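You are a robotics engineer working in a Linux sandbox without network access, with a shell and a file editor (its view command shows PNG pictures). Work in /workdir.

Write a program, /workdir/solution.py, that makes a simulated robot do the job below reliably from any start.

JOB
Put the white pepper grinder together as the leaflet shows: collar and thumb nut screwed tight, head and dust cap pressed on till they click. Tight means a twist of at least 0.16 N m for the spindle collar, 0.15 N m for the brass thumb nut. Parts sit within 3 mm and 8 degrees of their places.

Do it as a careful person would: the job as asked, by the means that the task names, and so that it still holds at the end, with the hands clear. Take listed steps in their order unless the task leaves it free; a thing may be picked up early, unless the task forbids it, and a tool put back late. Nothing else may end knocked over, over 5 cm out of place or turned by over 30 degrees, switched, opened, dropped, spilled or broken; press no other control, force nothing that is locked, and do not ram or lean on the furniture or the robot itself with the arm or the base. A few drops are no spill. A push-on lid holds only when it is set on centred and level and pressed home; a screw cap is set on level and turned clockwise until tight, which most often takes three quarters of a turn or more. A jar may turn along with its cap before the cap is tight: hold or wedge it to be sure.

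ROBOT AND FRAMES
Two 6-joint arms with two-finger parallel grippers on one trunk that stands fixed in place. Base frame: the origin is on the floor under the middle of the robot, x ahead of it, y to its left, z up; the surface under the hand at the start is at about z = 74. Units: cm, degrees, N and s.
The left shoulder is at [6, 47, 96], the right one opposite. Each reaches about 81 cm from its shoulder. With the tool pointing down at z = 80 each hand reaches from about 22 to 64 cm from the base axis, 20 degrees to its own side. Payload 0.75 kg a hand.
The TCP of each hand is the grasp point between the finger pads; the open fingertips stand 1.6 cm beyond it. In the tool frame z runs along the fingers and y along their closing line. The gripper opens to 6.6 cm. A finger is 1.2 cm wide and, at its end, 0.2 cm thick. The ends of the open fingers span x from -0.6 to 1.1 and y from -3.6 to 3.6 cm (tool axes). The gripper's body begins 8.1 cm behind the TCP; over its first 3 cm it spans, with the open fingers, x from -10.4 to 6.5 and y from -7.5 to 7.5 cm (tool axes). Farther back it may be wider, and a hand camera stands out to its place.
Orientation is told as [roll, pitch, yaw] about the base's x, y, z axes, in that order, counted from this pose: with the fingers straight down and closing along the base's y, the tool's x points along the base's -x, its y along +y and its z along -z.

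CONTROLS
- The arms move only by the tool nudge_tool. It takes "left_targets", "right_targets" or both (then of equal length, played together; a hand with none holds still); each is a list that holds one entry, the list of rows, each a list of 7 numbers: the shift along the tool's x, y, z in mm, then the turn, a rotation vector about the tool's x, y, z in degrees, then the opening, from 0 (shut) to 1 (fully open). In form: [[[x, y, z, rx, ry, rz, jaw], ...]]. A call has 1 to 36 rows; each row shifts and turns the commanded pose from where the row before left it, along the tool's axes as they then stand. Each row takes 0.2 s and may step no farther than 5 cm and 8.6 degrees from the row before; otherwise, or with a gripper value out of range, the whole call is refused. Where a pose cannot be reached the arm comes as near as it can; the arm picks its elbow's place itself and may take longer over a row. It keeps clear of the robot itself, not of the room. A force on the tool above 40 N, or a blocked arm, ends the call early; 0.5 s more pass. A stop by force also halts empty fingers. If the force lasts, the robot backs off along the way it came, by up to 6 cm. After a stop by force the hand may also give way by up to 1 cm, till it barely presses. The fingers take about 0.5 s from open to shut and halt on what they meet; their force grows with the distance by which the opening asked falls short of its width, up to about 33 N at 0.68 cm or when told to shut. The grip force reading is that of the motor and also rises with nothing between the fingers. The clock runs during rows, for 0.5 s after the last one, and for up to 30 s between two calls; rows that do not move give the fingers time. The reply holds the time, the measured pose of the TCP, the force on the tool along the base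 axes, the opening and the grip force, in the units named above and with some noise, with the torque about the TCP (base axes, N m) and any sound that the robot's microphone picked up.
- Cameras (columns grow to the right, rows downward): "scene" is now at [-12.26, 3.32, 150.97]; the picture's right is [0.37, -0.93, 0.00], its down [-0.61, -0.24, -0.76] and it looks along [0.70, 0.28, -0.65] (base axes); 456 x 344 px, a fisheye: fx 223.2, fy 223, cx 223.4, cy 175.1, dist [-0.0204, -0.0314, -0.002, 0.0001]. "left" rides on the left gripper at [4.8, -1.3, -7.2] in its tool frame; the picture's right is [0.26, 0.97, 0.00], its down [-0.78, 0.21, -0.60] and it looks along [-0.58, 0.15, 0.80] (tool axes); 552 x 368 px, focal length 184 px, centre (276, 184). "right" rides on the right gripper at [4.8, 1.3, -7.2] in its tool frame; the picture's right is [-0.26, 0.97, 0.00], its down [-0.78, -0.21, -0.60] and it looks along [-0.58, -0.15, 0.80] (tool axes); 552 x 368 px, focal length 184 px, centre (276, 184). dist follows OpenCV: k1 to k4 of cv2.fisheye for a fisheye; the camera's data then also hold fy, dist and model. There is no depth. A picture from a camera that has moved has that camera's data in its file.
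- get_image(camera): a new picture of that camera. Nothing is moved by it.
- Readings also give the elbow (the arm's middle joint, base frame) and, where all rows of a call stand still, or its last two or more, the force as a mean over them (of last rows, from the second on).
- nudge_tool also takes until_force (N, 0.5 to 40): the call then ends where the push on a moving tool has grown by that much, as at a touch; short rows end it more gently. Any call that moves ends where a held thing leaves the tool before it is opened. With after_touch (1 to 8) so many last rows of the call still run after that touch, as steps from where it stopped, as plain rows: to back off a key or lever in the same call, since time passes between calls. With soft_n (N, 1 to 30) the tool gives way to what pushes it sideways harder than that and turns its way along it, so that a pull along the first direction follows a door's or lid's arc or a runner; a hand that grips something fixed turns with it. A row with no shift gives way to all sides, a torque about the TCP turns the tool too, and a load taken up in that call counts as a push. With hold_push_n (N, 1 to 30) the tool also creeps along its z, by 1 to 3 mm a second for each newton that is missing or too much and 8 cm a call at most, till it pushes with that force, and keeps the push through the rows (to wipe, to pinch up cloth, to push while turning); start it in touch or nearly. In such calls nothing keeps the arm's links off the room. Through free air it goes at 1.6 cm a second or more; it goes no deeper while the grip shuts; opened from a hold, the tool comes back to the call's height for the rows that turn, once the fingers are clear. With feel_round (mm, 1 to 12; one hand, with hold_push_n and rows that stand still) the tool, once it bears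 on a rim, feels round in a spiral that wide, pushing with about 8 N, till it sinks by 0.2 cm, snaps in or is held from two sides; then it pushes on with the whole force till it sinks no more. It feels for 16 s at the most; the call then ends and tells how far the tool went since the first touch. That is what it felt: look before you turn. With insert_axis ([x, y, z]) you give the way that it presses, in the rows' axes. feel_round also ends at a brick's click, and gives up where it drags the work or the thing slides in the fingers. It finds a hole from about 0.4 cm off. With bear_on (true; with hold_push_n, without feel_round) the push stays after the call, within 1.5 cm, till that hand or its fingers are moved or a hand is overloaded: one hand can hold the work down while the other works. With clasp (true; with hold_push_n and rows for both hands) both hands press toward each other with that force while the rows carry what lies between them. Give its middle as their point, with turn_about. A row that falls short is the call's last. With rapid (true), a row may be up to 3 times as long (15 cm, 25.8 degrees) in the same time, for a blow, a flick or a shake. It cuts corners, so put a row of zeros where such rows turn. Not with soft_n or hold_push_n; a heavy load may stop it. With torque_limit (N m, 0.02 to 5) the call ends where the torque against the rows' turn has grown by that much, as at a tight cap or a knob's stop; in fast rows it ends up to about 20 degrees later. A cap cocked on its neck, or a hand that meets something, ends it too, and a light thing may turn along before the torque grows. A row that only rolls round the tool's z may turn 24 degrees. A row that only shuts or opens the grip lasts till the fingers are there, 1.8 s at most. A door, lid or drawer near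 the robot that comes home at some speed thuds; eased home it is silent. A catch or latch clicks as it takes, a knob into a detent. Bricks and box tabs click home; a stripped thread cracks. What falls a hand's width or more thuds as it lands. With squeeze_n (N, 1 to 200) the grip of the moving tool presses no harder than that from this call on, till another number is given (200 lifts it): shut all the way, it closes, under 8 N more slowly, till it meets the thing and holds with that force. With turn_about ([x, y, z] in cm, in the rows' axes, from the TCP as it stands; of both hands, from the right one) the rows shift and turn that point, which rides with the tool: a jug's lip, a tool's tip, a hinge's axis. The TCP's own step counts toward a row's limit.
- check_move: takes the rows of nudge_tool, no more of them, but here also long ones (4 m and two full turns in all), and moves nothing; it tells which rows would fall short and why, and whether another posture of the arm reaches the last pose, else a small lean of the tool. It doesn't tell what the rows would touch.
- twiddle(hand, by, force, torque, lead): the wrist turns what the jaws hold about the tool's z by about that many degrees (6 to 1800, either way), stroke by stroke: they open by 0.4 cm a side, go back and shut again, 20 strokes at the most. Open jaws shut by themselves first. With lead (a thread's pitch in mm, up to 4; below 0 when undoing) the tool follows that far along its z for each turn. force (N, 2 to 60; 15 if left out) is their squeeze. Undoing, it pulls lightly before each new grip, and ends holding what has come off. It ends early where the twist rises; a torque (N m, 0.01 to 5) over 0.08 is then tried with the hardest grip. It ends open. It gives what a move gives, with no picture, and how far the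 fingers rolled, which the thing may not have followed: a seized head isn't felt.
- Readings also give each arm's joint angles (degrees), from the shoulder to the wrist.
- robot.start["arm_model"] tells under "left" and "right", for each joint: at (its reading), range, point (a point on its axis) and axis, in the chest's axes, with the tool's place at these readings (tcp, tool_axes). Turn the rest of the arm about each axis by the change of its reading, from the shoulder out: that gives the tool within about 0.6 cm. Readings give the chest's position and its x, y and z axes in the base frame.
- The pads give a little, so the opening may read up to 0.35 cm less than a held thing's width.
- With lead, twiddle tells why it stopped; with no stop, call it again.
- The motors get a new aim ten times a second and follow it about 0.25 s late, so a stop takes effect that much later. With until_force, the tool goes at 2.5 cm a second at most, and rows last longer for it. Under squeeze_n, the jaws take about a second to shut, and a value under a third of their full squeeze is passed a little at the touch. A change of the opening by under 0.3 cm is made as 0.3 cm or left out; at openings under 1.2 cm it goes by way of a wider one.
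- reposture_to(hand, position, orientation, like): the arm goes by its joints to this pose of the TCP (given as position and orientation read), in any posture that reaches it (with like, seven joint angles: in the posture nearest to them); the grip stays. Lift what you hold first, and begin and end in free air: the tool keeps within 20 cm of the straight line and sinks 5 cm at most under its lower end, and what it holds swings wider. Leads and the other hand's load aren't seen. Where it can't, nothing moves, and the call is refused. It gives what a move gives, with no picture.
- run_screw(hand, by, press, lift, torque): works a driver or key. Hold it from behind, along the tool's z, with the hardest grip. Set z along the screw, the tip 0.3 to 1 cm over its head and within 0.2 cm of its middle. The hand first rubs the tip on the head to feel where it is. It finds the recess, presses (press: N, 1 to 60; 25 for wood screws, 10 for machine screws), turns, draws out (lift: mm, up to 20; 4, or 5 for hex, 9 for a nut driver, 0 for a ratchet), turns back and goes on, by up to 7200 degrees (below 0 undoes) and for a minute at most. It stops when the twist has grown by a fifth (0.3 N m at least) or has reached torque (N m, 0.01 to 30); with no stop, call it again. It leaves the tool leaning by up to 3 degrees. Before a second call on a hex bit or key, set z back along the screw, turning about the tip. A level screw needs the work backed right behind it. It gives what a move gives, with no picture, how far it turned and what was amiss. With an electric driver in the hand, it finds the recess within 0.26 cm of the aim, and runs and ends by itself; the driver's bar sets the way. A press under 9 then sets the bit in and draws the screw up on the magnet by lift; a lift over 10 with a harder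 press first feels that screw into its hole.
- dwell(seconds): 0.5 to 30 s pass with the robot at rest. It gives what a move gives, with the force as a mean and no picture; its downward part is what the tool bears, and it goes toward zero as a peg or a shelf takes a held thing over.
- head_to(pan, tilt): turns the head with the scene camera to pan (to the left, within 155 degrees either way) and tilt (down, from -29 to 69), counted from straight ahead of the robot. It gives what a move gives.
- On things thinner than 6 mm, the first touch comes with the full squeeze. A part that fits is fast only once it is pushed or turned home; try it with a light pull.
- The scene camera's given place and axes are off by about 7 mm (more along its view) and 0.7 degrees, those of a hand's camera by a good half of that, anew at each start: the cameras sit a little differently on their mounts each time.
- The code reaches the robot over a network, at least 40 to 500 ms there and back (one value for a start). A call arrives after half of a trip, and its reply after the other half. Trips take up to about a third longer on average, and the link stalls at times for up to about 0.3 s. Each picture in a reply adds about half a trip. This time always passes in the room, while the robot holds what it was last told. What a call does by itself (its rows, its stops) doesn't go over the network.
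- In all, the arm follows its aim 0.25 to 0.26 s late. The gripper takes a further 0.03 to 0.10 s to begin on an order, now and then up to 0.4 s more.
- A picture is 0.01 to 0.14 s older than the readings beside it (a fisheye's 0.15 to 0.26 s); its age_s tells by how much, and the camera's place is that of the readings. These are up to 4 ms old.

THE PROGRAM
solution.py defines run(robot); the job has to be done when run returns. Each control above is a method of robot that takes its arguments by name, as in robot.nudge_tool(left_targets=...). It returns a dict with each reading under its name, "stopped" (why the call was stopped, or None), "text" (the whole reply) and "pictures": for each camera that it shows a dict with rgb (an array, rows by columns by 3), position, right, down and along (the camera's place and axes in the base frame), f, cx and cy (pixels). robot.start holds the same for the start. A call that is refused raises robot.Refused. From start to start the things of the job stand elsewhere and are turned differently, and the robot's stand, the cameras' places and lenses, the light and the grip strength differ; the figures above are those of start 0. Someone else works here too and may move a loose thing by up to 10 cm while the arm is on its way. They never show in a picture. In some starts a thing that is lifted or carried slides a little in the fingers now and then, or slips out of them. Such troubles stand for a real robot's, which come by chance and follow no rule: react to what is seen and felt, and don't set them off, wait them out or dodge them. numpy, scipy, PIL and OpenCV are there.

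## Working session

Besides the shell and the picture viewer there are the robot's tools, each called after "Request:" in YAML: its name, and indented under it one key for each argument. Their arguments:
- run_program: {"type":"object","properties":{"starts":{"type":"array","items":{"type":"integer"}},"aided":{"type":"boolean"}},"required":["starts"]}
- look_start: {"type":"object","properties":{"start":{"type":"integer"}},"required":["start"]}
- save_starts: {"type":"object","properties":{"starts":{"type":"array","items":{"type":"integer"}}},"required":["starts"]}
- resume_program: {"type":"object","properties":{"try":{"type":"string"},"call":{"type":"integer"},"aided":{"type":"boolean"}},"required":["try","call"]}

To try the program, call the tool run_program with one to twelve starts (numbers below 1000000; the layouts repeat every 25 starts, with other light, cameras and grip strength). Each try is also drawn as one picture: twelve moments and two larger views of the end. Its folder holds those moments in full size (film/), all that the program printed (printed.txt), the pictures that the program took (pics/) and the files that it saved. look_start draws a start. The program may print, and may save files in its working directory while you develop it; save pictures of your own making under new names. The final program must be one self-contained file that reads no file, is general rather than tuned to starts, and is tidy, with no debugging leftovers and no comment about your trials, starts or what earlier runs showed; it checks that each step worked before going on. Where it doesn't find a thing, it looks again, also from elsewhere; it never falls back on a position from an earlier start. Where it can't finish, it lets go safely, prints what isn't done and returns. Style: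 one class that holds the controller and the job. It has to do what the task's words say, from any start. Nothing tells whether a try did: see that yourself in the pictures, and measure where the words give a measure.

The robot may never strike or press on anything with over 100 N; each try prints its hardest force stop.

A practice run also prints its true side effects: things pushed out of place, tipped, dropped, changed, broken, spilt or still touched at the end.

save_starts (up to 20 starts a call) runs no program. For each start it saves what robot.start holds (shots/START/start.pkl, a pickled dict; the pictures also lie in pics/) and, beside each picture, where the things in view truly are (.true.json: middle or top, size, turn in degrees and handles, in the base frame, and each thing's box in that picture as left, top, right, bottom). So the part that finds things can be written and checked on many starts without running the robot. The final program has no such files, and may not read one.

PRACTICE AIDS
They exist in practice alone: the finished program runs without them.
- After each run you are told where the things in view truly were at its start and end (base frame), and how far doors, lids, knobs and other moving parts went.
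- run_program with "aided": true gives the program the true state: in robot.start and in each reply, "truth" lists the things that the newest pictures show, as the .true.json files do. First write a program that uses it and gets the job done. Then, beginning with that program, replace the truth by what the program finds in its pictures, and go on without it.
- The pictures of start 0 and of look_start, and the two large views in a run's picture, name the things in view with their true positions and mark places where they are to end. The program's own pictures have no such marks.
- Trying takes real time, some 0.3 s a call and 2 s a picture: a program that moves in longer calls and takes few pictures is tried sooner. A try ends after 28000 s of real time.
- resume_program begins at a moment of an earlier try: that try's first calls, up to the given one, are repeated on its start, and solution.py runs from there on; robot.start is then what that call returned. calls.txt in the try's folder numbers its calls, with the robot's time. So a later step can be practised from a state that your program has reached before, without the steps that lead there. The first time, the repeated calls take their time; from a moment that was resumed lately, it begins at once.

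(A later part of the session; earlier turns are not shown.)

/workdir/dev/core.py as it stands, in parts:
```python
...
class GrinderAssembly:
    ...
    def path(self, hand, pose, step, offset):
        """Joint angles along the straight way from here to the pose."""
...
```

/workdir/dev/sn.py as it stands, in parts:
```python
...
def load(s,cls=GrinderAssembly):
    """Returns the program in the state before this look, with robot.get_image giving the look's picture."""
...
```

```bash
cd /workdir; ls runs | tail -15; ls runs/049_start13; cat runs/049_start13/calls.txt | head -30
```

```text
048_start362
048_start375
049_start13
049_start14
049_start15
049_start380
050_start16
050_start17
050_start18
050_start19
050_start20
050_start21
050_start22
050_start23
050_start24
calls.txt
film
film.png
pics
printed.txt
solution.py
1 0.8 s reposture_to
2 1.7 s reposture_to
3 4.2 s nudge_tool
4 4.4 s get_image
5 9.9 s nudge_tool
6 10.0 s get_image
7 13.1 s nudge_tool
8 14.4 s nudge_tool
9 14.5 s get_image
10 21.7 s nudge_tool
11 24.2 s nudge_tool
12 24.4 s get_image
13 28.6 s nudge_tool
14 32.4 s nudge_tool
15 32.5 s get_image
16 37.9 s nudge_tool
17 41.6 s nudge_tool
18 41.8 s get_image
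19 48.9 s nudge_tool
20 52.3 s reposture_to
21 53.5 s nudge_tool
22 53.7 s get_image
23 57.7 s nudge_tool
24 57.8 s get_image
25 60.1 s nudge_tool
26 60.2 s get_image
27 63.4 s nudge_tool
28 63.5 s get_image
29 65.5 s nudge_tool
30 67.3 s nudge_tool
```

```bash
cd /workdir; ls runs/050_start16/pics | head -8; ls runs/050_start16/pics | wc -l; ls runs/050_start16/film; f=$(ls runs/050_start16/pics/*.json | sed -n 20p); echo $f; cat $f; echo; for r in runs/049* runs/050*; do echo $r $(cat $r/printed.txt | tr '\n' '|') $(cmp $r/solution.py solution.py); done; tail -5 runs/050_start16/calls.txt
```

```text
000_left.json
000_left.png
000_right.json
000_right.png
000_scene.json
000_scene.png
004_left.json
004_left.png
338
00_0s.png
01_42s.png
02_101s.png
03_156s.png
04_227s.png
05_321s.png
06_504s.png
07_695s.png
08_857s.png
09_1010s.png
10_1252s.png
11_1402s.png
runs/050_start16/pics/076_left.json
{"position": [45.13, 29.85, 87.9], "right": [0.0804, 0.9907, -0.1098], "down": [0.5664, 0.0453, 0.8229], "along": [0.8202, -0.1283, -0.5575], "f": 184.3, "cx": 276.0, "cy": 184.0, "age_s": 0.016}
runs/049_start13 The grinder is assembled.|
runs/049_start14 The grinder is assembled.|
runs/049_start15 The grinder is assembled.|
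runs/049_start380 The grinder is assembled.|
runs/050_start16 The grinder is assembled.|
runs/050_start17 The grinder is assembled.|
runs/050_start18 The grinder is assembled.|
runs/050_start19 The grinder is assembled.|
runs/050_start20 The grinder is assembled.|
runs/050_start21 The grinder is assembled.|
runs/050_start22 The grinder is assembled.|
runs/050_start23 The grinder is assembled.|
runs/050_start24 The grinder is assembled.|
588 1389.2 s get_image
589 1395.4 s nudge_tool
590 1397.6 s nudge_tool
591 1400.4 s reposture_to
592 1401.9 s nudge_tool
```

```bash
cd /workdir; cat > dev/stages.py <<'EOF'
import sys,glob,json,os,numpy as np,cv2
rows=[]
for run in sys.argv[2:]:
    seq=[]
    for f in sorted(glob.glob(run+'/pics/*.json'),key=lambda f:int(os.path.basename(f).split('_')[0])):
        n,h=os.path.basename(f)[:-5].split('_')
        if h=='scene' or n=='000': continue
        j=json.load(open(f)); seq.append((int(n),h,j,f[:-5]+'.png'))
    def watcher(s):
        p=np.array(s[2]['position']); return np.hypot(p[0]-33,p[1])<19 and abs(p[1])>9 and 88<p[2]<99 and abs(s[2]['along'][1])>0.35
    def far(s):
        p=np.array(s[2]['position']); return np.hypot(p[0]-33,p[1])>19.5 and p[0]>42
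    picks=[seq[i] for i in range(len(seq)-1) if watcher(seq[i]) and far(seq[i+1]) and seq[i+1][1]!=seq[i][1]]
    picks.append([s for s in seq if watcher(s)][-1])
    tiles=[]
    for n,h,j,f in picks:
        im=cv2.imread(f); R=np.array([j['right'],j['down'],j['along']])
        c=R@(np.array([33.3,0,86.5])-j['position']); u,v=c[:2]/c[2]*j['f']+[j['cx'],j['cy']]
        t=cv2.getRectSubPix(im,(130,130),(float(u),float(v)))
        t=cv2.resize(cv2.rotate(t,cv2.ROTATE_180),(190,190),interpolation=cv2.INTER_CUBIC)
        t=np.uint8(255*(t/max(1,np.percentile(t,99))).clip(0,1)**0.8)
        cv2.putText(t,f"{run.split('start')[1]}:{n}",(2,12),0,0.45,(0,255,255),1)
        tiles.append(t)
    print(run,[p[0] for p in picks])
    rows.append(tiles)
w=max(map(len,rows))
cv2.imwrite(sys.argv[1],np.vstack([np.hstack(r+[np.zeros((190,190,3),np.uint8)]*(w-len(r))) for r in rows]))
EOF
python dev/stages.py /tmp/st1.png runs/049_start380 runs/049_start1[345] runs/050_start1[678]; python dev/stages.py /tmp/st2.png runs/050_start19 runs/050_start2*
```

```text
runs/049_start380 [433]
runs/049_start13 [440]
runs/049_start14 [581]
runs/049_start15 [412]
runs/050_start16 [24, 607]
runs/050_start17 [576]
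runs/050_start18 [19, 586]
runs/050_start19 [405]
runs/050_start20 [391]
runs/050_start21 [579]
runs/050_start22 [19, 572]
runs/050_start23 [388]
runs/050_start24 [401]
```

View /tmp/st1.png

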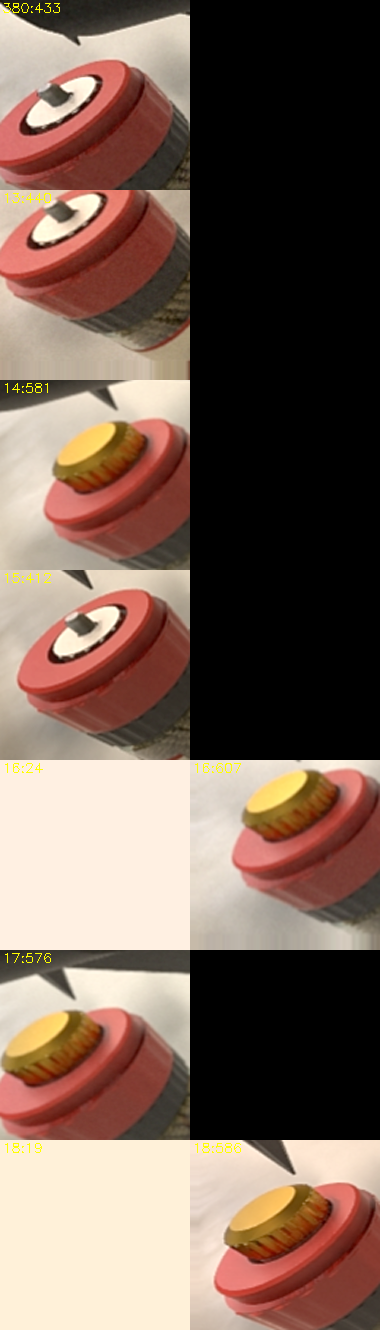

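```bash
cd /workdir; python - <<'EOF'
import glob,json,os,numpy as np
run='runs/050_start20'
for f in sorted(glob.glob(run+'/pics/*.json'),key=lambda f:int(os.path.basename(f).split('_')[0]))[10:75]:
    j=json.load(open(f)); print(os.path.basename(f)[:-5],np.round(j['position']).astype(int).tolist(),end='; ')
EOF
```

```text
026_left [48, 11, 84]; 032_left [49, 10, 82]; 040_left [27, 6, 84]; 052_left [27, 6, 82]; 055_left [25, 11, 89]; 061_right [26, -21, 100]; 064_right [29, -18, 86]; 067_left [45, 25, 92]; 069_left [44, 25, 88]; 072_left [44, 25, 84]; 074_left [45, 25, 82]; 080_right [29, -19, 85]; 083_left [37, 14, 93]; 084_right [29, -19, 85]; 086_right [29, -19, 85]; 087_left [29, 5, 93]; 088_right [29, -19, 85]; 091_left [29, 5, 92]; 092_right [29, -19, 85]; 098_left [29, 4, 98]; 099_right [29, -19, 85]; 100_right [29, -19, 85]; 102_right [30, -16, 78]; 104_right [31, -13, 77]; 112_left [35, -6, 94]; 122_left [35, -6, 93]; 135_left [35, -5, 93]; 147_left [35, -5, 92]; 157_left [35, -5, 92]; 168_left [35, -5, 92]; 190_left [33, -6, 103]; 191_right [29, -19, 87]; 193_right [29, -19, 87]; 195_left [42, 31, 92]; 198_left [43, 31, 88]; 200_left [43, 31, 85]; 204_left [43, 31, 82]; 213_right [27, -21, 98]; 216_right [28, -18, 85]; 218_left [36, 15, 98]; 219_right [28, -19, 85]; 222_right [28, -19, 85]; 223_left [29, 5, 98]; 224_right [28, -19, 85]; 229_left [28, 6, 96]; 230_right [28, -19, 85]; 237_left [29, 5, 98]; 238_right [28, -19, 85]; 240_right [28, -19, 85]; 242_left [50, 32, 91]; 244_left [50, 31, 87]; 249_left [51, 31, 84]; 252_left [51, 31, 82]; 256_right [28, -19, 85]; 258_left [36, 15, 99]; 259_right [28, -19, 85]; 262_right [28, -19, 85]; 263_left [29, 5, 98]; 264_right [28, -19, 85]; 268_left [29, 5, 97]; 269_right [28, -19, 85]; 275_left [29, 5, 98]; 276_right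 [28, -19, 85]; 279_right [28, -19, 85]; 281_left [51, 24, 91]; 
```

```bash
cd /workdir; sed -i "s/return np.hypot(p\[0\]-33,p\[1\])<19 and abs(p\[1\])>9 and 88<p\[2\]<99 and abs(s\[2\]\['along'\]\[1\])>0.35/return 23<p[0]<33 and 12<abs(p[1])<24 and 82<p[2]<92/; s/return np.hypot(p\[0\]-33,p\[1\])>19.5 and p\[0\]>42/return p[0]>37 and p[2]<96 and np.hypot(p[0]-33,p[1])>12 and not (p[0]<41 and p[2]>92.5)/; s/(130,130)/(150,150)/" dev/stages.py
python dev/stages.py /tmp/st1.png runs/049_start380 runs/049_start1[345] runs/050_start1[678]; python dev/stages.py /tmp/st2.png runs/050_start19 runs/050_start2*
```

```text
runs/049_start380 [78, 210, 266, 306, 348, 417, 569, 641]
runs/049_start13 [66, 201, 258, 317, 358, 424, 588, 646]
runs/049_start14 [59, 184, 230, 289, 332, 390, 557, 615]
runs/049_start15 [60, 195, 240, 279, 320, 396, 558, 613]
runs/050_start16 [71, 205, 267, 307, 349, 412, 579, 647]
runs/050_start17 [65, 199, 244, 289, 336, 388, 551, 608]
runs/050_start18 [64, 209, 254, 294, 335, 391, 559, 638]
runs/050_start19 [68, 210, 246, 282, 323, 390, 547, 610]
runs/050_start20 [64, 193, 240, 279, 321, 375, 545, 603]
runs/050_start21 [60, 193, 240, 292, 335, 399, 553, 633]
runs/050_start22 [64, 197, 244, 287, 334, 395, 554, 621]
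runs/050_start23 [60, 194, 236, 274, 317, 372, 532, 589]
runs/050_start24 [62, 201, 235, 283, 325, 381, 552, 628]
```

View /tmp/st1.png

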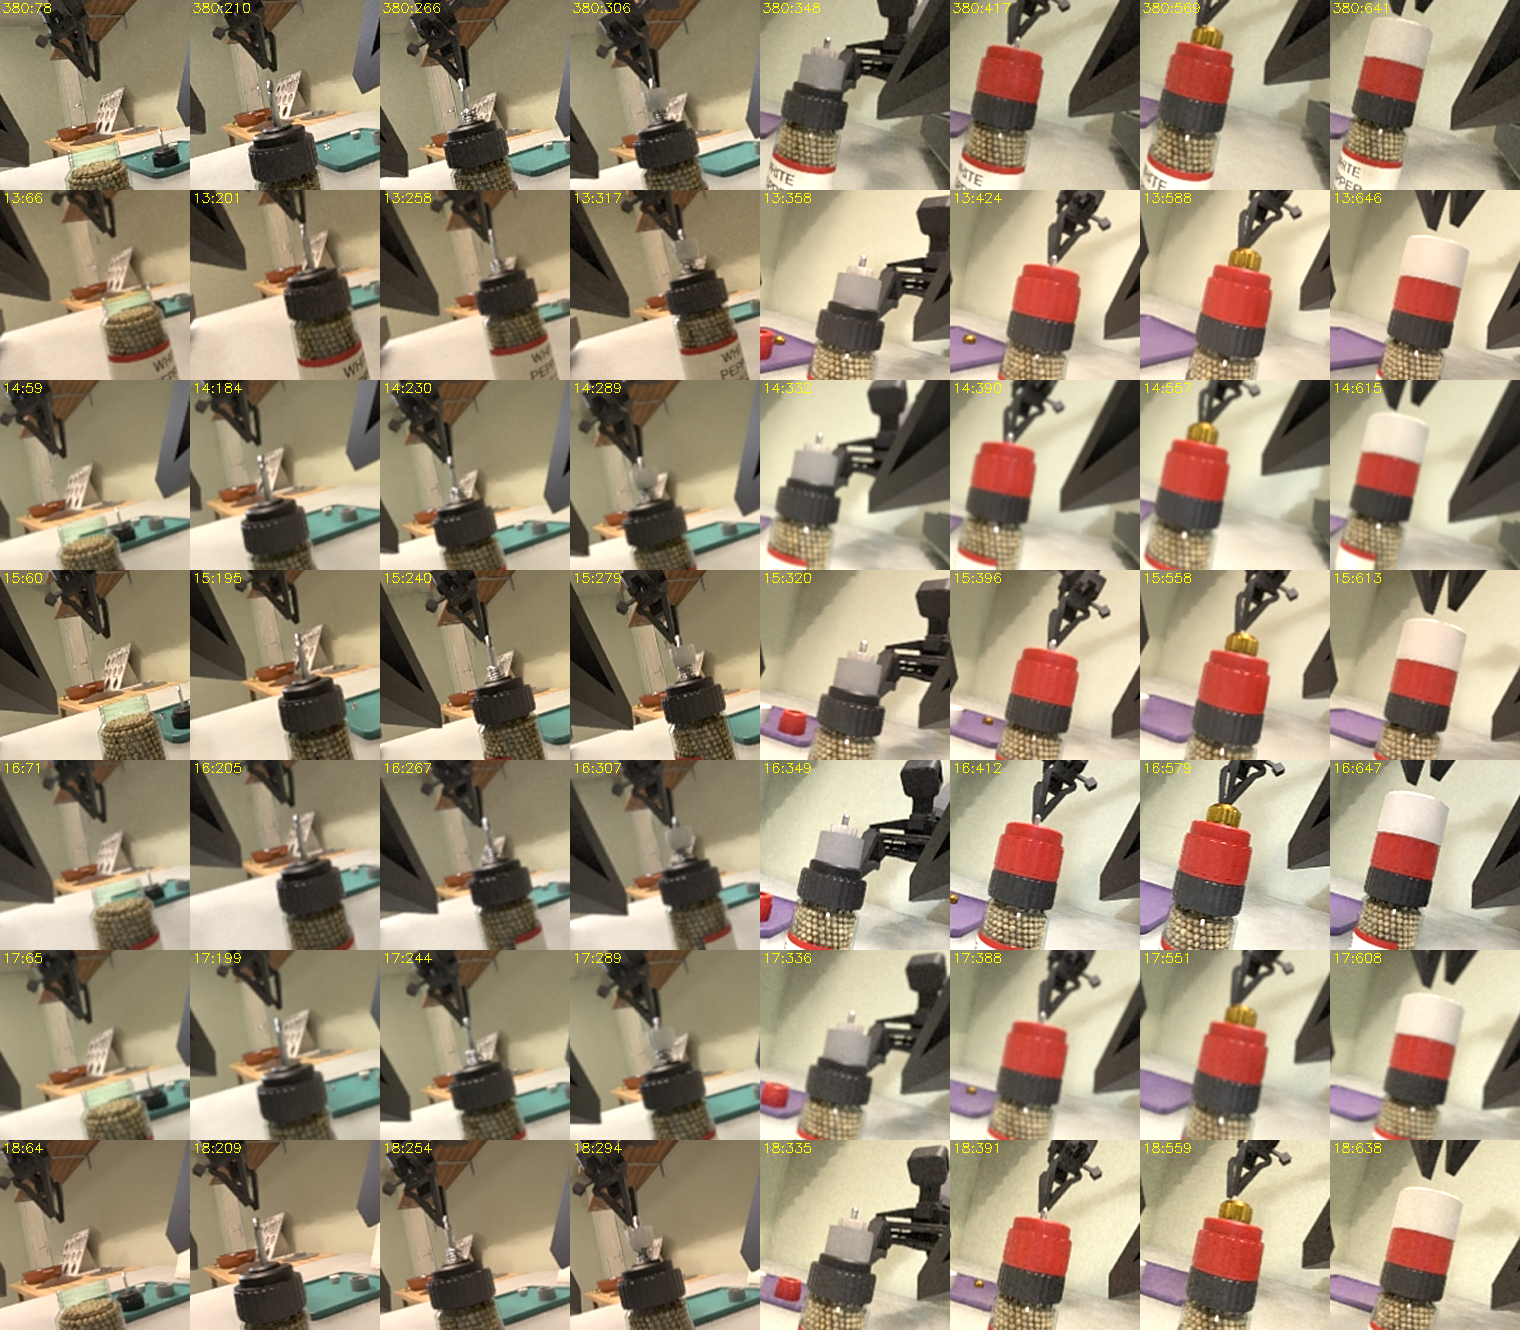

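View /tmp/st2.png

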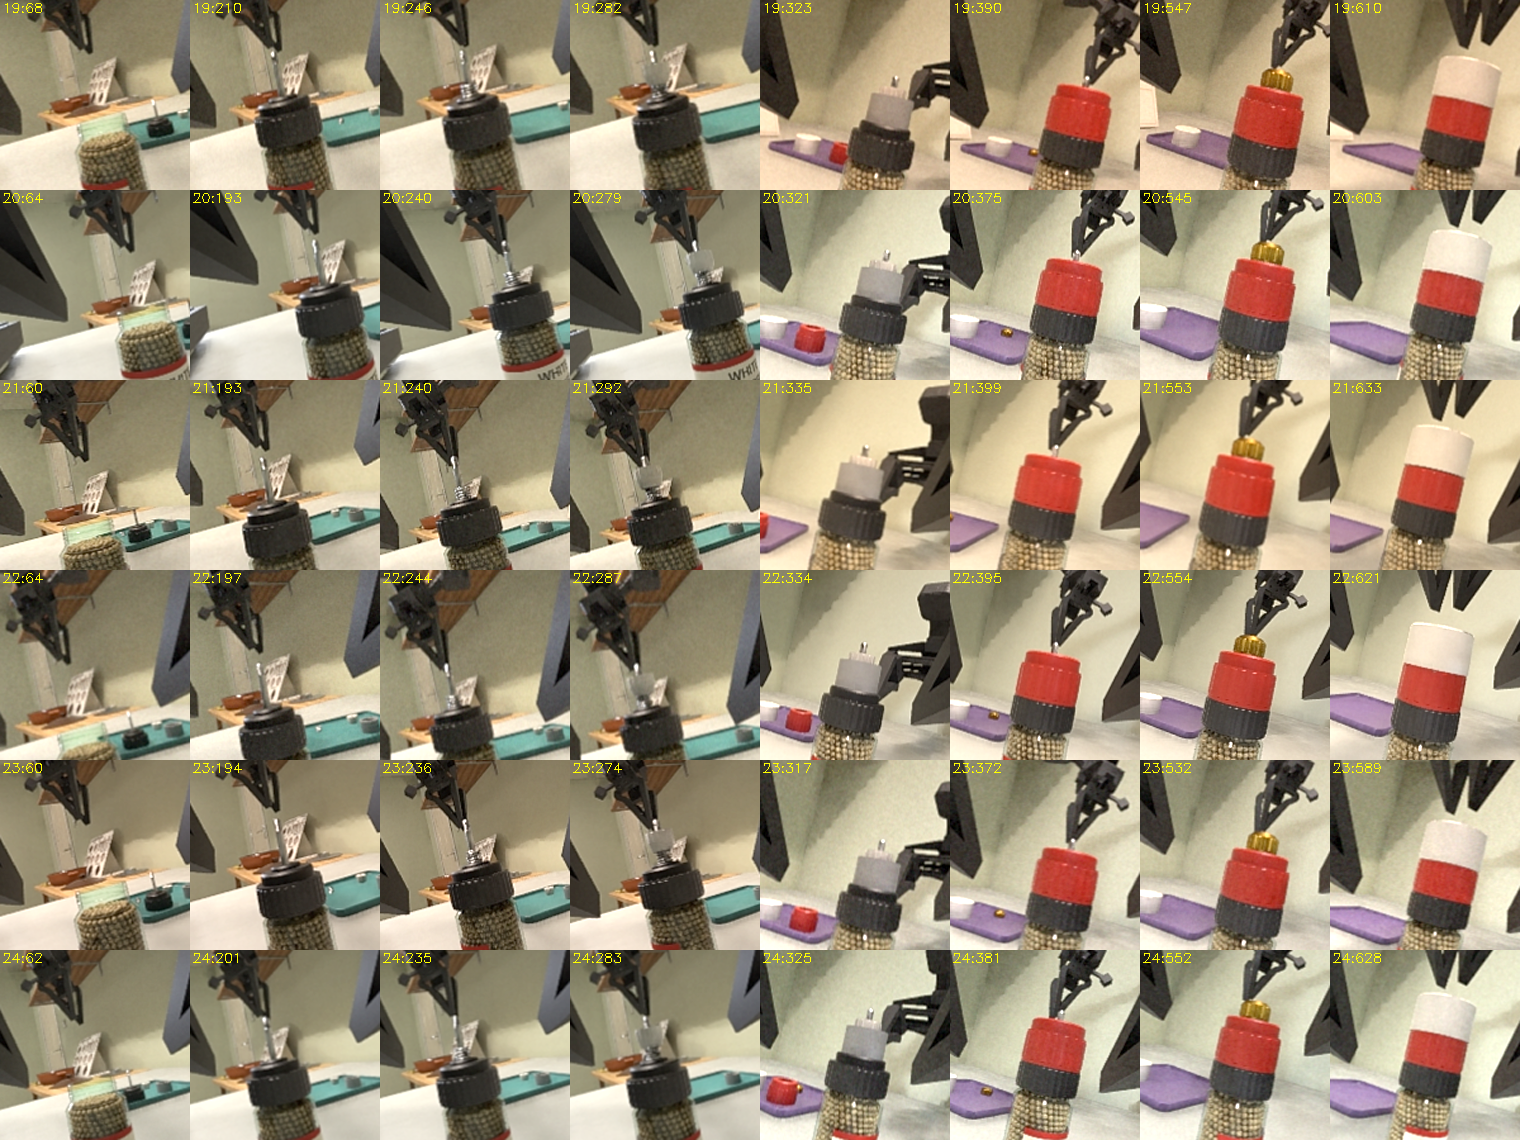

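```bash
cd /workdir; cp solution.py /tmp/final_049.py; cp -r dev dev_bak050; for r in runs/046_*; do grep -h -i -E "peak|tighten" $r/trace.txt 2>/dev/null | tr '\n' '|' | cut -c1-260; echo; done; cat dev/hook.py | head -70
```

```text
c160 tighten collar idle 0.10 peak 0.33 [(0.27, -0.13, 4.9), (0.36, -0.17, 4.9), (0.35, -0.2, 4.9), (0.35, -0.2, 4.9), (0.43, -0.26, 4.9), (0.59, -0.37, 4.87)]|c674 tighten nut idle 0.06 peak 0.28 [(0.19, -0.07, 2.17), (0.21, -0.06, 2.17), (0.2, -0.1, 2.17), (


c158 tighten collar idle 0.08 peak 0.38 [(0.35, -0.15, 4.87), (0.33, -0.16, 4.87), (0.3, -0.19, 4.87), (0.32, -0.21, 4.87), (0.45, -0.34, 4.87), (0.76, -0.58, 4.87)]|c516 tighten nut idle 0.06 peak 0.31 [(0.25, -0.12, 2.17), (0.27, -0.14, 2.17), (0.3, -0.19, 2

c193 tighten collar idle 0.08 peak 0.60 [(0.2, -0.06, 4.87), (0.29, -0.11, 4.87), (0.32, -0.15, 4.87), (0.33, -0.21, 4.87), (0.33, -0.25, 4.87), (0.33, -0.26, 4.87), (0.68, -0.53, 4.87), (0.74, -0.53, 4.87)]|c598 tighten nut idle 0.08 peak 0.27 [(0.29, -0.12, 

c214 tighten collar idle 0.06 peak 0.35 [(0.27, -0.18, 4.87), (0.31, -0.2, 4.87), (0.39, -0.25, 4.87), (0.32, -0.26, 4.87), (0.41, -0.19, 4.87), (0.67, -0.47, 4.87)]|c563 tighten nut idle 0.06 peak 0.33 [(0.16, -0.08, 2.17), (0.2, -0.06, 2.17), (0.23, -0.07, 2

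c151 tighten collar idle 0.06 peak 0.34 [(0.28, -0.17, 4.9), (0.28, -0.22, 4.9), (0.34, -0.21, 4.9), (0.33, -0.24, 4.9), (0.4, -0.21, 4.9), (0.79, -0.57, 4.9)]|c513 tighten nut idle 0.05 peak 0.31 [(0.18, -0.1, 2.32), (0.17, -0.04, 2.32), (0.12, -0.02, 2.3), (

c151 tighten collar idle 0.08 peak 0.35 [(0.28, -0.18, 4.86), (0.27, -0.14, 4.86), (0.29, -0.21, 4.86), (0.28, -0.2, 4.86), (0.43, -0.28, 4.86), (0.54, -0.38, 4.88)]|c514 tighten nut idle 0.05 peak 0.29 [(0.25, -0.12, 2.19), (0.27, -0.16, 2.19), (0.23, -0.17, 

c156 tighten collar idle 0.09 peak 0.27 [(0.22, -0.15, 4.85), (0.25, -0.18, 4.85), (0.32, -0.16, 4.85), (0.34, -0.24, 4.85), (0.34, -0.26, 4.85), (0.36, -0.26, 4.85), (0.65, -0.47, 4.85)]|c488 tighten nut idle 0.06 peak 0.29 [(0.23, -0.11, 2.18), (0.27, -0.12,

c135 tighten collar idle 0.05 peak 0.19 [(0.25, -0.16, 4.89), (0.21, -0.16, 4.89), (0.27, -0.18, 4.89), (0.24, -0.1, 4.86)]|c149 tighten collar idle 0.05 peak 0.68 [(0.29, -0.21, 4.81), (0.35, -0.22, 4.81), (0.32, -0.23, 4.81), (0.3, -0.22, 4.81), (0.9, -0.69,

c163 tighten collar idle 0.07 peak 0.29 [(0.25, -0.22, 4.87), (0.33, -0.22, 4.87), (0.34, -0.28, 4.87), (0.32, -0.22, 4.87), (0.36, -0.25, 4.88), (0.83, -0.65, 4.88)]|c548 tighten nut idle 0.07 peak 0.33 [(0.2, -0.11, 2.18), (0.22, -0.14, 2.18), (0.28, -0.27, 

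c163 tighten collar idle 0.07 peak 0.28 [(0.23, -0.22, 4.88), (0.25, -0.19, 4.88), (0.28, -0.24, 4.88), (0.32, -0.22, 4.88), (0.35, -0.26, 4.88), (0.35, -0.29, 4.88)]|c526 tighten nut idle 0.04 peak 0.28 [(0.18, -0.05, 2.18), (0.2, -0.12, 2.18), (0.19, -0.13, 

c151 tighten collar idle 0.08 peak 0.19 [(0.25, -0.1, 4.85), (0.23, -0.22, 4.85), (0.27, -0.2, 4.85), (0.32, -0.27, 4.85)]|c164 tighten collar idle 0.08 peak 0.30 [(0.28, -0.21, 4.85), (0.36, -0.26, 4.85), (0.33, -0.26, 4.85), (0.38, -0.28, 4.85), (0.77, -0.56


import pickle, time, sys
np.set_printoptions(precision=2, suppress=True, linewidth=200)
class Logged:
    def __init__(s, robot):
        s.r = robot; s.start = robot.start; s.Refused = robot.Refused; s.log = [('start', {}, robot.start)]; s.truth = {}; s.note(robot.start)
    def note(s, o):
        for t in o.get('truth') or []: s.truth[t['name']] = t
    def __getattr__(s, n):
        def f(**k):
            o = getattr(s.r, n)(**k); s.log.append((n, k, o)); s.note(o); return o
        return f
    def save(s):
        pickle.dump(s.log, open('log.pkl', 'wb'))
NAMES={'spindle collar':'collar','ring burr':'ring','cone burr':'cone','coil spring':'spring','grinder head':'head','brass thumb nut':'nut','dust cap':'cap','white pepper jar':'jar'}
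class Dev(GrinderAssembly):
    pics=0; base=0
    def true(s,n):
        for k,t in s.robot.truth.items():
            if NAMES.get(k)==n: return np.r_[t['centre'][:2],t['foot_top_z'][0]],t['tilt'],t['yaw'],t['foot_top_z'][1]
    def picture(s,hand):
        s.view=super().picture(hand); s.view['fits']={}; return s.view
    def measure(s,view,name,pose=None,spread=None):
        f=super().measure(view,name,pose,spread)
        if f and pose is None: view['fits'][name]=f
        return f
    def snap(s):
        return pickle.dumps({k:v for k,v in s.__dict__.items() if k not in('robot','solid','rims','finger','view','snaps')})
    def look(s,hand,seek=()):
        d=s.snap(); f=super().look(hand,seek); s.shot(s.view); s.keep(d,hand,seek,f,sys._getframe(1).f_code.co_name,sys._getframe(2).f_code.co_name)
        s.log('look',hand,'v%d'%(s.pics-1),' '.join('%s%s %.2f/%.0f/%.2f'%('' if f.get(n) else '!',n,x['quality'],x['surprise'],x.get('agree',0)) for n,x in s.view['fits'].items())); return f
    def spot(s,view,name,ground=None):
        o=super().spot(view,name,ground); t=s.true(name); s.log('spot',name,'%.2f'%o[0],o[1] is not None and o[1][:3,3],t and t[:2]); return o
    def log(s,*a):
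        with open('trace.txt','a') as f: print('c%d'%s.ncall(),*a,file=f)
    def rel(s,n):
        a,b=s.true(n),s.true('jar')
        return (a[0]-b[0],a[1],'jar',b[0],b[1]) if a and b else None
    def call(s,control,**k):
        o=super().call(control,**k); e=s.extra()
        if e or o['stopped']: s.log('EVENT',control,[x for x in k if x.endswith('targets')],e,o['left_force'],o['right_force'])
        return o
    def attempt(s,step,*a):
        o=super().attempt(step,*a)
        if not o: s.log('TROUBLE in',step.__name__,a); print('  at c%d'%s.ncall())
        return o
    def fit(s,n):
        s.check(n+str(s.ncall()),False); s.log('=== FIT',n); super().fit(n); s.log('=== DONE',n,s.rel(n))
    def take(s,h,n):
        o=super().take(h,n); t=s.true(n); s.log('take',h,n,o,s.reading[h+'_grip_width'],s.reading[h+'_grip_force'],s.pose(n)[:3,3],t and t[:2]); return o
    def choose_grip(s,*a):
        o=super().choose_grip(*a); s.log('grip',a[:2],o and np.array(o)); return o
    def inspect(s,h,n):
        s.ws=[]; s.k=len(s.ways_to_rest(n,ground_under(n,s.pose(n)))); o=super().inspect(h,n); P=s.pose(n); k=s.k; W=np.array(s.ws).reshape(-1,k,2); M=W[...,1].sum(0); b=M.argmax()
        s.log('inspect',h,n,o,'views',len(W),'tilt %.0f yaw %.0f'%(np.arccos(P[2,2])/RAD,np.arctan2(P[1,2],P[0,2])/RAD),waist(n,P),'clar',W[:,b,0],'merits',M.round(1),'TRUE',s.true(n)); s.shot(s.view); return o
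    def weigh(s,v,n,q):
        if not len(s.ws)%s.k: s.keep(s.snap(),v['hand'],(),{},'inspect','')
        o=super().weigh(v,n,q); s.ws.append(o[1:]); return o
    def rise(s,h,*a):
        if a: s.log('DETOUR',h,sys._getframe(2).f_code.co_name)
        super().rise(h,*a)
    def keep(s,d,hand,seek,f,by,by2):
        o=[e for e in s.robot.log if e[0]=='get_image'][-1][2]['pictures'][hand]
        with open('snaps.bin','ab') as file: pickle.dump(dict(state=d,hand=hand,seek=list(seek),png=cv2.imencode('.png',np.asarray(o['rgb']))[1],shot={a:b for a,b in o.items() if a!='rgb'},call=s.ncall(),v=s.pics-1,truth=dict(s.robot.truth),found=f,by=by,by2=by2,tag=getattr(s,'tag',None)),file)
    def accept(s,v,n,f):
        f['agree']=s.agreement(v,n,f['pose']).mean() if n!='jar' else 0; d=np.linalg.norm((f['pose']-s.pose(n))[:2,3]); o=super().accept(v,n,f)
        if o and d>1: s.log('SHIFT',v['hand'],n,'%.1f'%d,'%.0f'%f['surprise'])
        return o
    def align(s,h,n,z):
        super().align(h,n,z); s.log('aligned',n,s.in_stack(n),s.rel(n))
```

Request:
run_program:
  starts: [5001,5002,5003,5004,5006,5007,5008,5009,5010,5011,5012,5025]

```text
start 5001: the program ran to its end; ended at 1479 s after 599 calls; force stops 0; side effects: none; picture: runs/051_start5001/film.png
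truly, at the start (base frame, cm): white pepper jar middle [52.8, 5.3, 78.8], turned -92.0 degrees; coil spring middle [52.2, 25.5, 74.9], turned 89.0 degrees; cone burr middle [60.2, 25.3, 75.2], turned 89.0 degrees; ring burr middle [60.0, 16.8, 75.5], turned 89.0 degrees; spindle collar middle [52.0, 17.0, 77.7], turned 89.0 degrees; grinder head middle [51.5, -21.2, 76.2], turned 89.0 degrees; brass thumb nut middle [55.4, -29.8, 75.1], turned 89.0 degrees; dust cap middle [60.0, -21.4, 75.9], turned 89.0 degrees; teal tray middle [56.1, 20.9, 74.7], turned -91.0 degrees; purple tray middle [55.5, -25.3, 74.7], turned -91.0 degrees
truly, at the end (base frame, cm): white pepper jar middle [33.5, -0.5, 78.8], turned -112.0 degrees; spindle collar middle [33.5, -0.5, 85.7], turned 46.0 degrees; grinder head middle [33.5, -0.5, 86.1], turned 109.0 degrees; dust cap middle [33.5, -0.5, 88.5], turned 123.0 degrees; teal tray middle [55.9, 20.2, 74.7], turned -90.0 degrees; purple tray middle [55.5, -25.3, 74.7], turned -91.0 degrees
The grinder is assembled.

start 5002: the program ran to its end; ended at 1348 s after 636 calls; force stops 0; side effects: none; picture: runs/051_start5002/film.png
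truly, at the start (base frame, cm): white pepper jar middle [53.7, 13.4, 78.8], turned 86.0 degrees; cone burr middle [63.2, 36.7, 75.2], turned 62.0 degrees; ring burr middle [59.3, 29.2, 75.5], turned 62.0 degrees; spindle collar middle [52.2, 32.9, 77.7], turned 62.0 degrees; grinder head middle [51.8, -10.0, 76.2], turned 81.0 degrees; brass thumb nut middle [54.4, -19.1, 75.1], turned 81.0 degrees; dust cap middle [60.2, -11.4, 75.9], turned 81.0 degrees; teal tray middle [57.6, 34.6, 74.7], turned -118.0 degrees; purple tray middle [55.1, -14.6, 74.7], turned -99.0 degrees
truly, at the end (base frame, cm): white pepper jar middle [34.0, 0.2, 78.8], turned 61.0 degrees; spindle collar middle [34.0, 0.2, 85.7], turned 33.0 degrees; grinder head middle [34.0, 0.2, 86.1], turned 100.0 degrees; dust cap middle [34.0, 0.2, 88.5], turned 107.0 degrees; purple tray middle [55.1, -14.6, 74.7], turned -99.0 degrees; teal tray middle [57.7, 34.6, 74.7], turned -118.0 degrees; leaflet middle [83.0, 8.5, 87.3], turned -90.0 degrees
The grinder is assembled.

start 5003: the program ran to its end; ended at 1502 s after 629 calls; force stops 0; side effects: none; picture: runs/051_start5003/film.png
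truly, at the start (base frame, cm): white pepper jar middle [50.1, 9.2, 78.8], turned 85.0 degrees; cone burr middle [61.9, 36.1, 75.2], turned 72.0 degrees; ring burr middle [59.3, 28.0, 75.5], turned 72.0 degrees; spindle collar middle [51.7, 30.4, 77.7], turned 72.0 degrees; grinder head middle [50.5, -12.4, 76.2], turned 88.0 degrees; brass thumb nut middle [54.1, -21.0, 75.1], turned 88.0 degrees; dust cap middle [58.9, -12.7, 75.9], turned 88.0 degrees; purple tray middle [54.3, -16.5, 74.7], turned -92.0 degrees
truly, at the end (base frame, cm): white pepper jar middle [33.7, -0.6, 78.8], turned 65.0 degrees; spindle collar middle [33.7, -0.6, 85.7], turned 61.0 degrees; grinder head middle [33.7, -0.6, 86.1], turned 105.0 degrees; dust cap middle [33.7, -0.6, 88.5], turned 114.0 degrees; purple tray middle [54.3, -16.5, 74.7], turned -92.0 degrees; teal tray middle [56.7, 33.0, 74.7], turned -108.0 degrees; leaflet middle [81.1, 8.7, 87.3], turned -90.0 degrees
The grinder is assembled.

start 5004: the program ran to its end; ended at 1216 s after 594 calls; force stops 0; side effects: none; picture: runs/051_start5004/film.png
truly, at the start (base frame, cm): white pepper jar middle [54.6, -4.8, 78.8], turned 180.0 degrees; coil spring middle [51.2, 23.6, 74.9], turned 92.0 degrees; cone burr middle [59.2, 23.9, 75.2], turned 92.0 degrees; ring burr middle [59.5, 15.4, 75.5], turned 92.0 degrees; spindle collar middle [51.5, 15.1, 77.7], turned 92.0 degrees; grinder head middle [50.0, -25.4, 76.2], turned 101.0 degrees; brass thumb nut middle [55.5, -33.1, 75.1], turned 101.0 degrees; dust cap middle [58.4, -23.9, 75.9], turned 101.0 degrees; purple tray middle [54.7, -28.6, 74.7], turned -79.0 degrees; teal tray middle [55.4, 19.2, 74.7], turned -88.0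 degrees; leaflet middle [79.1, -14.2, 87.3], turned -91.0 degrees
truly, at the end (base frame, cm): white pepper jar middle [33.3, 1.0, 78.8], turned -161.0 degrees; spindle collar middle [33.3, 1.0, 85.7], turned 39.0 degrees; grinder head middle [33.3, 1.0, 86.1], turned 136.0 degrees; dust cap middle [33.3, 1.0, 88.5], turned 140.0 degrees; teal tray middle [55.4, 19.3, 74.7], turned -88.0 degrees; purple tray middle [54.7, -28.6, 74.7], turned -79.0 degrees; leaflet middle [79.1, -14.2, 87.3], turned -91.0 degrees
The grinder is assembled.

start 5006: the program ran to its end; ended at 1254 s after 631 calls; force stops 0; side effects: none; picture: runs/051_start5006/film.png
truly, at the start (base frame, cm): white pepper jar middle [49.6, 8.9, 78.8], turned -19.0 degrees; coil spring middle [52.2, 36.1, 74.9], turned 85.0 degrees; cone burr middle [60.1, 35.5, 75.2], turned 85.0 degrees; ring burr middle [59.4, 27.0, 75.5], turned 85.0 degrees; spindle collar middle [51.5, 27.7, 77.7], turned 85.0 degrees; grinder head middle [51.8, -13.6, 76.2], turned 95.0 degrees; brass thumb nut middle [56.5, -21.7, 75.1], turned 95.0 degrees; dust cap middle [60.2, -12.8, 75.9], turned 95.0 degrees; purple tray middle [56.1, -17.2, 74.7], turned -85.0 degrees; teal tray middle [55.8, 31.3, 74.7], turned -95.0 degrees
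truly, at the end (base frame, cm): white pepper jar middle [33.5, -0.5, 78.8], turned -31.0 degrees; spindle collar middle [33.5, -0.5, 85.7], turned 48.0 degrees; grinder head middle [33.5, -0.5, 86.1], turned 118.0 degrees; dust cap middle [33.5, -0.5, 88.6], turned 121.0 degrees; purple tray middle [56.1, -17.2, 74.7], turned -85.0 degrees; teal tray middle [55.8, 31.3, 74.7], turned -95.0 degrees; leaflet middle [80.8, -1.5, 87.3], turned -93.0 degrees
the jar is not where it was
The grinder is assembled.

start 5007: the program ran to its end; ended at 1484 s after 745 calls; force stops 1, the hardest at 40 N; side effects: none; picture: runs/051_start5007/film.png
truly, at the start (base frame, cm): white pepper jar middle [55.7, 3.5, 78.8], turned 169.0 degrees; cone burr middle [61.4, 27.6, 75.2], turned 76.0 degrees; ring burr middle [59.3, 19.3, 75.5], turned 76.0 degrees; spindle collar middle [51.5, 21.3, 77.7], turned 76.0 degrees; grinder head middle [50.3, -22.7, 76.2], turned 91.0 degrees; brass thumb nut middle [54.4, -31.2, 75.1], turned 91.0 degrees; dust cap middle [58.8, -22.6, 75.9], turned 91.0 degrees; teal tray middle [56.4, 24.2, 74.7], turned -104.0 degrees
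truly, at the end (base frame, cm): white pepper jar middle [34.0, -0.4, 78.8], turned 152.0 degrees; spindle collar middle [34.0, -0.4, 85.7], turned 23.0 degrees; grinder head middle [34.0, -0.4, 86.1], turned 113.0 degrees; dust cap middle [34.0, -0.4, 88.5], turned 125.0 degrees; purple tray middle [54.3, -26.7, 74.7], turned -89.0 degrees; teal tray middle [56.4, 24.2, 74.7], turned -104.0 degrees; leaflet middle [81.3, -6.0, 87.3], turned -88.0 degrees
the head has not clicked
The grinder is assembled.

start 5008: the program ran to its end; ended at 1150 s after 581 calls; force stops 0; side effects: none; picture: runs/051_start5008/film.png
truly, at the start (base frame, cm): white pepper jar middle [57.3, -2.9, 78.8], turned -79.0 degrees; coil spring middle [52.8, 35.3, 74.9], turned 76.0 degrees; cone burr middle [60.5, 33.4, 75.2], turned 76.0 degrees; ring burr middle [58.5, 25.1, 75.5], turned 76.0 degrees; spindle collar middle [50.7, 27.0, 77.7], turned 76.0 degrees; grinder head middle [50.6, -17.0, 76.2], turned 93.0 degrees; brass thumb nut middle [55.0, -25.3, 75.1], turned 93.0 degrees; dust cap middle [59.1, -16.5, 75.9], turned 93.0 degrees; teal tray middle [55.6, 30.0, 74.7], turned -104.0 degrees; purple tray middle [54.8, -20.8, 74.7], turned -87.0 degrees
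truly, at the end (base frame, cm): white pepper jar middle [33.5, 1.0, 78.8], turned -59.0 degrees; spindle collar middle [33.5, 1.0, 85.7], turned 26.0 degrees; grinder head middle [33.4, 0.9, 86.2], turned 113.0 degrees; dust cap middle [33.4, 0.9, 88.6], turned 123.0 degrees; purple tray middle [54.8, -20.8, 74.7], turned -87.0 degrees; teal tray middle [55.6, 30.0, 74.7], turned -104.0 degrees; leaflet middle [81.7, 4.5, 87.3], turned -93.0 degrees
The grinder is assembled.

start 5009: the program ran to its end; ended at 1220 s after 585 calls; force stops 0; side effects: none; picture: runs/051_start5009/film.png
truly, at the start (base frame, cm): white pepper jar middle [57.1, -0.7, 78.8], turned -96.0 degrees; cone burr middle [62.0, 36.8, 75.2], turned 65.0 degrees; ring burr middle [58.3, 29.1, 75.5], turned 65.0 degrees; spindle collar middle [51.1, 32.6, 77.7], turned 65.0 degrees; grinder head middle [52.0, -12.9, 76.2], turned 92.0 degrees; brass thumb nut middle [56.4, -21.2, 75.1], turned 92.0 degrees; dust cap middle [60.5, -12.5, 75.9], turned 92.0 degrees; purple tray middle [56.2, -16.7, 74.7], turned -88.0 degrees
truly, at the end (base frame, cm): white pepper jar middle [33.2, 0.6, 78.8], turned -80.0 degrees; spindle collar middle [33.2, 0.6, 85.7], turned 37.0 degrees; grinder head middle [33.2, 0.6, 86.1], turned 113.0 degrees; dust cap middle [33.2, 0.7, 88.6], turned 123.0 degrees; purple tray middle [56.2, -16.7, 74.7], turned -88.0 degrees; teal tray middle [56.4, 34.5, 74.7], turned -115.0 degrees; leaflet middle [81.9, 6.2, 87.3], turned -88.0 degrees
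The grinder is assembled.

start 5010: the program ran to its end; ended at 1309 s after 573 calls; force stops 0; side effects: none; picture: runs/051_start5010/film.png
truly, at the start (base frame, cm): white pepper jar middle [61.0, 8.2, 78.8], turned 67.0 degrees; coil spring middle [52.7, 36.4, 74.9], turned 82.0 degrees; cone burr middle [60.6, 35.3, 75.2], turned 82.0 degrees; ring burr middle [59.4, 26.9, 75.5], turned 82.0 degrees; spindle collar middle [51.5, 28.0, 77.7], turned 82.0 degrees; grinder head middle [52.3, -9.6, 76.2], turned 73.0 degrees; brass thumb nut middle [53.7, -18.9, 75.1], turned 73.0 degrees; dust cap middle [60.5, -12.1, 75.9], turned 73.0 degrees; purple tray middle [55.0, -14.6, 74.7], turned -107.0 degrees; teal tray middle [56.0, 31.4, 74.7], turned -98.0 degrees
truly, at the end (base frame, cm): white pepper jar middle [32.5, -1.3, 78.8], turned 34.0 degrees; spindle collar middle [32.5, -1.3, 85.7], turned 26.0 degrees; grinder head middle [32.5, -1.3, 86.1], turned 109.0 degrees; dust cap middle [32.5, -1.3, 88.5], turned 101.0 degrees; purple tray middle [55.0, -14.6, 74.7], turned -107.0 degrees; teal tray middle [56.0, 31.4, 74.7], turned -98.0 degrees; leaflet middle [81.3, 7.9, 87.3], turned -88.0 degrees
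The grinder is assembled.

start 5011: the program ran to its end; ended at 1206 s after 587 calls; force stops 0; side effects: none; picture: runs/051_start5011/film.png
truly, at the start (base frame, cm): white pepper jar middle [58.5, 12.7, 78.8], turned 124.0 degrees; cone burr middle [62.4, 35.8, 75.2], turned 68.0 degrees; ring burr middle [59.3, 27.9, 75.5], turned 68.0 degrees; spindle collar middle [51.8, 30.9, 77.7], turned 68.0 degrees; grinder head middle [52.0, -13.4, 76.2], turned 96.0 degrees; brass thumb nut middle [56.9, -21.5, 75.1], turned 96.0 degrees; dust cap middle [60.5, -12.6, 75.9], turned 96.0 degrees; purple tray middle [56.4, -17.0, 74.7], turned -84.0 degrees; teal tray middle [57.0, 33.1, 74.7], turned -112.0 degrees
truly, at the end (base frame, cm): white pepper jar middle [32.9, -0.5, 78.8], turned 95.0 degrees; spindle collar middle [32.9, -0.5, 85.7], turned 40.0 degrees; grinder head middle [32.9, -0.5, 86.1], turned 177.0 degrees; dust cap middle [32.9, -0.5, 88.5], turned 124.0 degrees; purple tray middle [56.4, -17.0, 74.7], turned -84.0 degrees; teal tray middle [57.0, 33.1, 74.7], turned -112.0 degrees; leaflet middle [82.3, 9.7, 87.3], turned -90.0 degrees
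The grinder is assembled.

start 5012: the program ran to its end; ended at 1275 s after 618 calls; force stops 0; side effects: none; picture: runs/051_start5012/film.png
truly, at the start (base frame, cm): white pepper jar middle [62.0, 6.7, 78.8], turned 139.0 degrees; coil spring middle [51.8, 28.9, 74.9], turned 88.0 degrees; cone burr middle [59.8, 28.7, 75.2], turned 88.0 degrees; ring burr middle [59.5, 20.2, 75.5], turned 88.0 degrees; spindle collar middle [51.5, 20.4, 77.7], turned 88.0 degrees; grinder head middle [51.6, -23.2, 76.2], turned 91.0 degrees; brass thumb nut middle [55.8, -31.6, 75.1], turned 91.0 degrees; dust cap middle [60.1, -23.0, 75.9], turned 91.0 degrees; purple tray middle [55.7, -27.1, 74.7], turned -89.0 degrees; teal tray middle [55.7, 24.3, 74.7], turned -92.0 degrees
truly, at the end (base frame, cm): white pepper jar middle [33.9, -0.5, 78.8], turned 121.0 degrees; spindle collar middle [33.9, -0.5, 85.7], turned 41.0 degrees; grinder head middle [33.9, -0.5, 86.2], turned 119.0 degrees; dust cap middle [33.9, -0.5, 88.5], turned 126.0 degrees; teal tray middle [55.7, 24.3, 74.7], turned -92.0 degrees; purple tray middle [55.7, -27.1, 74.7], turned -89.0 degrees; leaflet middle [81.3, -6.8, 87.3], turned -89.0 degrees
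the nut has slipped out of the hand
The grinder is assembled.

start 5025: the program ran to its end; ended at 1230 s after 598 calls; force stops 0; side effects: none; picture: runs/051_start5025/film.png
truly, at the start (base frame, cm): white pepper jar middle [47.6, -5.7, 78.8], turned 24.0 degrees; coil spring middle [54.1, 26.9, 74.9], turned 74.0 degrees; cone burr middle [61.8, 24.7, 75.2], turned 74.0 degrees; ring burr middle [59.4, 16.5, 75.5], turned 74.0 degrees; spindle collar middle [51.8, 18.7, 77.7], turned 74.0 degrees; grinder head middle [54.3, -23.6, 76.2], turned 105.0 degrees; brass thumb nut middle [60.3, -30.8, 75.1], turned 105.0 degrees; dust cap middle [62.5, -21.4, 75.9], turned 105.0 degrees; teal tray middle [56.7, 21.4, 74.7], turned -106.0 degrees
truly, at the end (base frame, cm): white pepper jar middle [33.0, 0.5, 78.8], turned 34.0 degrees; spindle collar middle [33.0, 0.5, 85.7], turned 42.0 degrees; grinder head middle [33.0, 0.5, 86.1], turned 133.0 degrees; dust cap middle [33.0, 0.5, 88.6], turned 141.0 degrees; teal tray middle [56.7, 21.4, 74.7], turned -106.0 degrees; purple tray middle [59.2, -26.4, 74.7], turned -75.0 degrees
The grinder is assembled.
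```

```bash
cd /workdir; python dev/stages.py /tmp/st1.png runs/051_start500[123468] ; python dev/stages.py /tmp/st2.png runs/051_start500[79] runs/051_start501* runs/051_start5025
```

```text
runs/051_start5001 [65, 207, 261, 301, 346, 411, 593, 657]
runs/051_start5002 [64, 203, 265, 326, 373, 437, 621, 690]
runs/051_start5003 [67, 218, 264, 319, 362, 425, 597, 685]
runs/051_start5004 [61, 195, 242, 280, 325, 393, 567, 645]
runs/051_start5006 [121, 252, 306, 342, 398, 457, 626, 682]
runs/051_start5008 [64, 203, 248, 285, 325, 398, 581, 631]
runs/051_start5007 [84, 228, 276, 315, 370, 574, 747, 800]
runs/051_start5009 [65, 200, 261, 303, 351, 408, 578, 637]
runs/051_start5010 [75, 208, 255, 296, 340, 399, 567, 627]
runs/051_start5011 [60, 200, 246, 288, 332, 395, 559, 639]
runs/051_start5012 [74, 207, 256, 300, 344, 405, 432, 613, 672]
runs/051_start5025 [61, 206, 257, 297, 339, 422, 592, 650]
```

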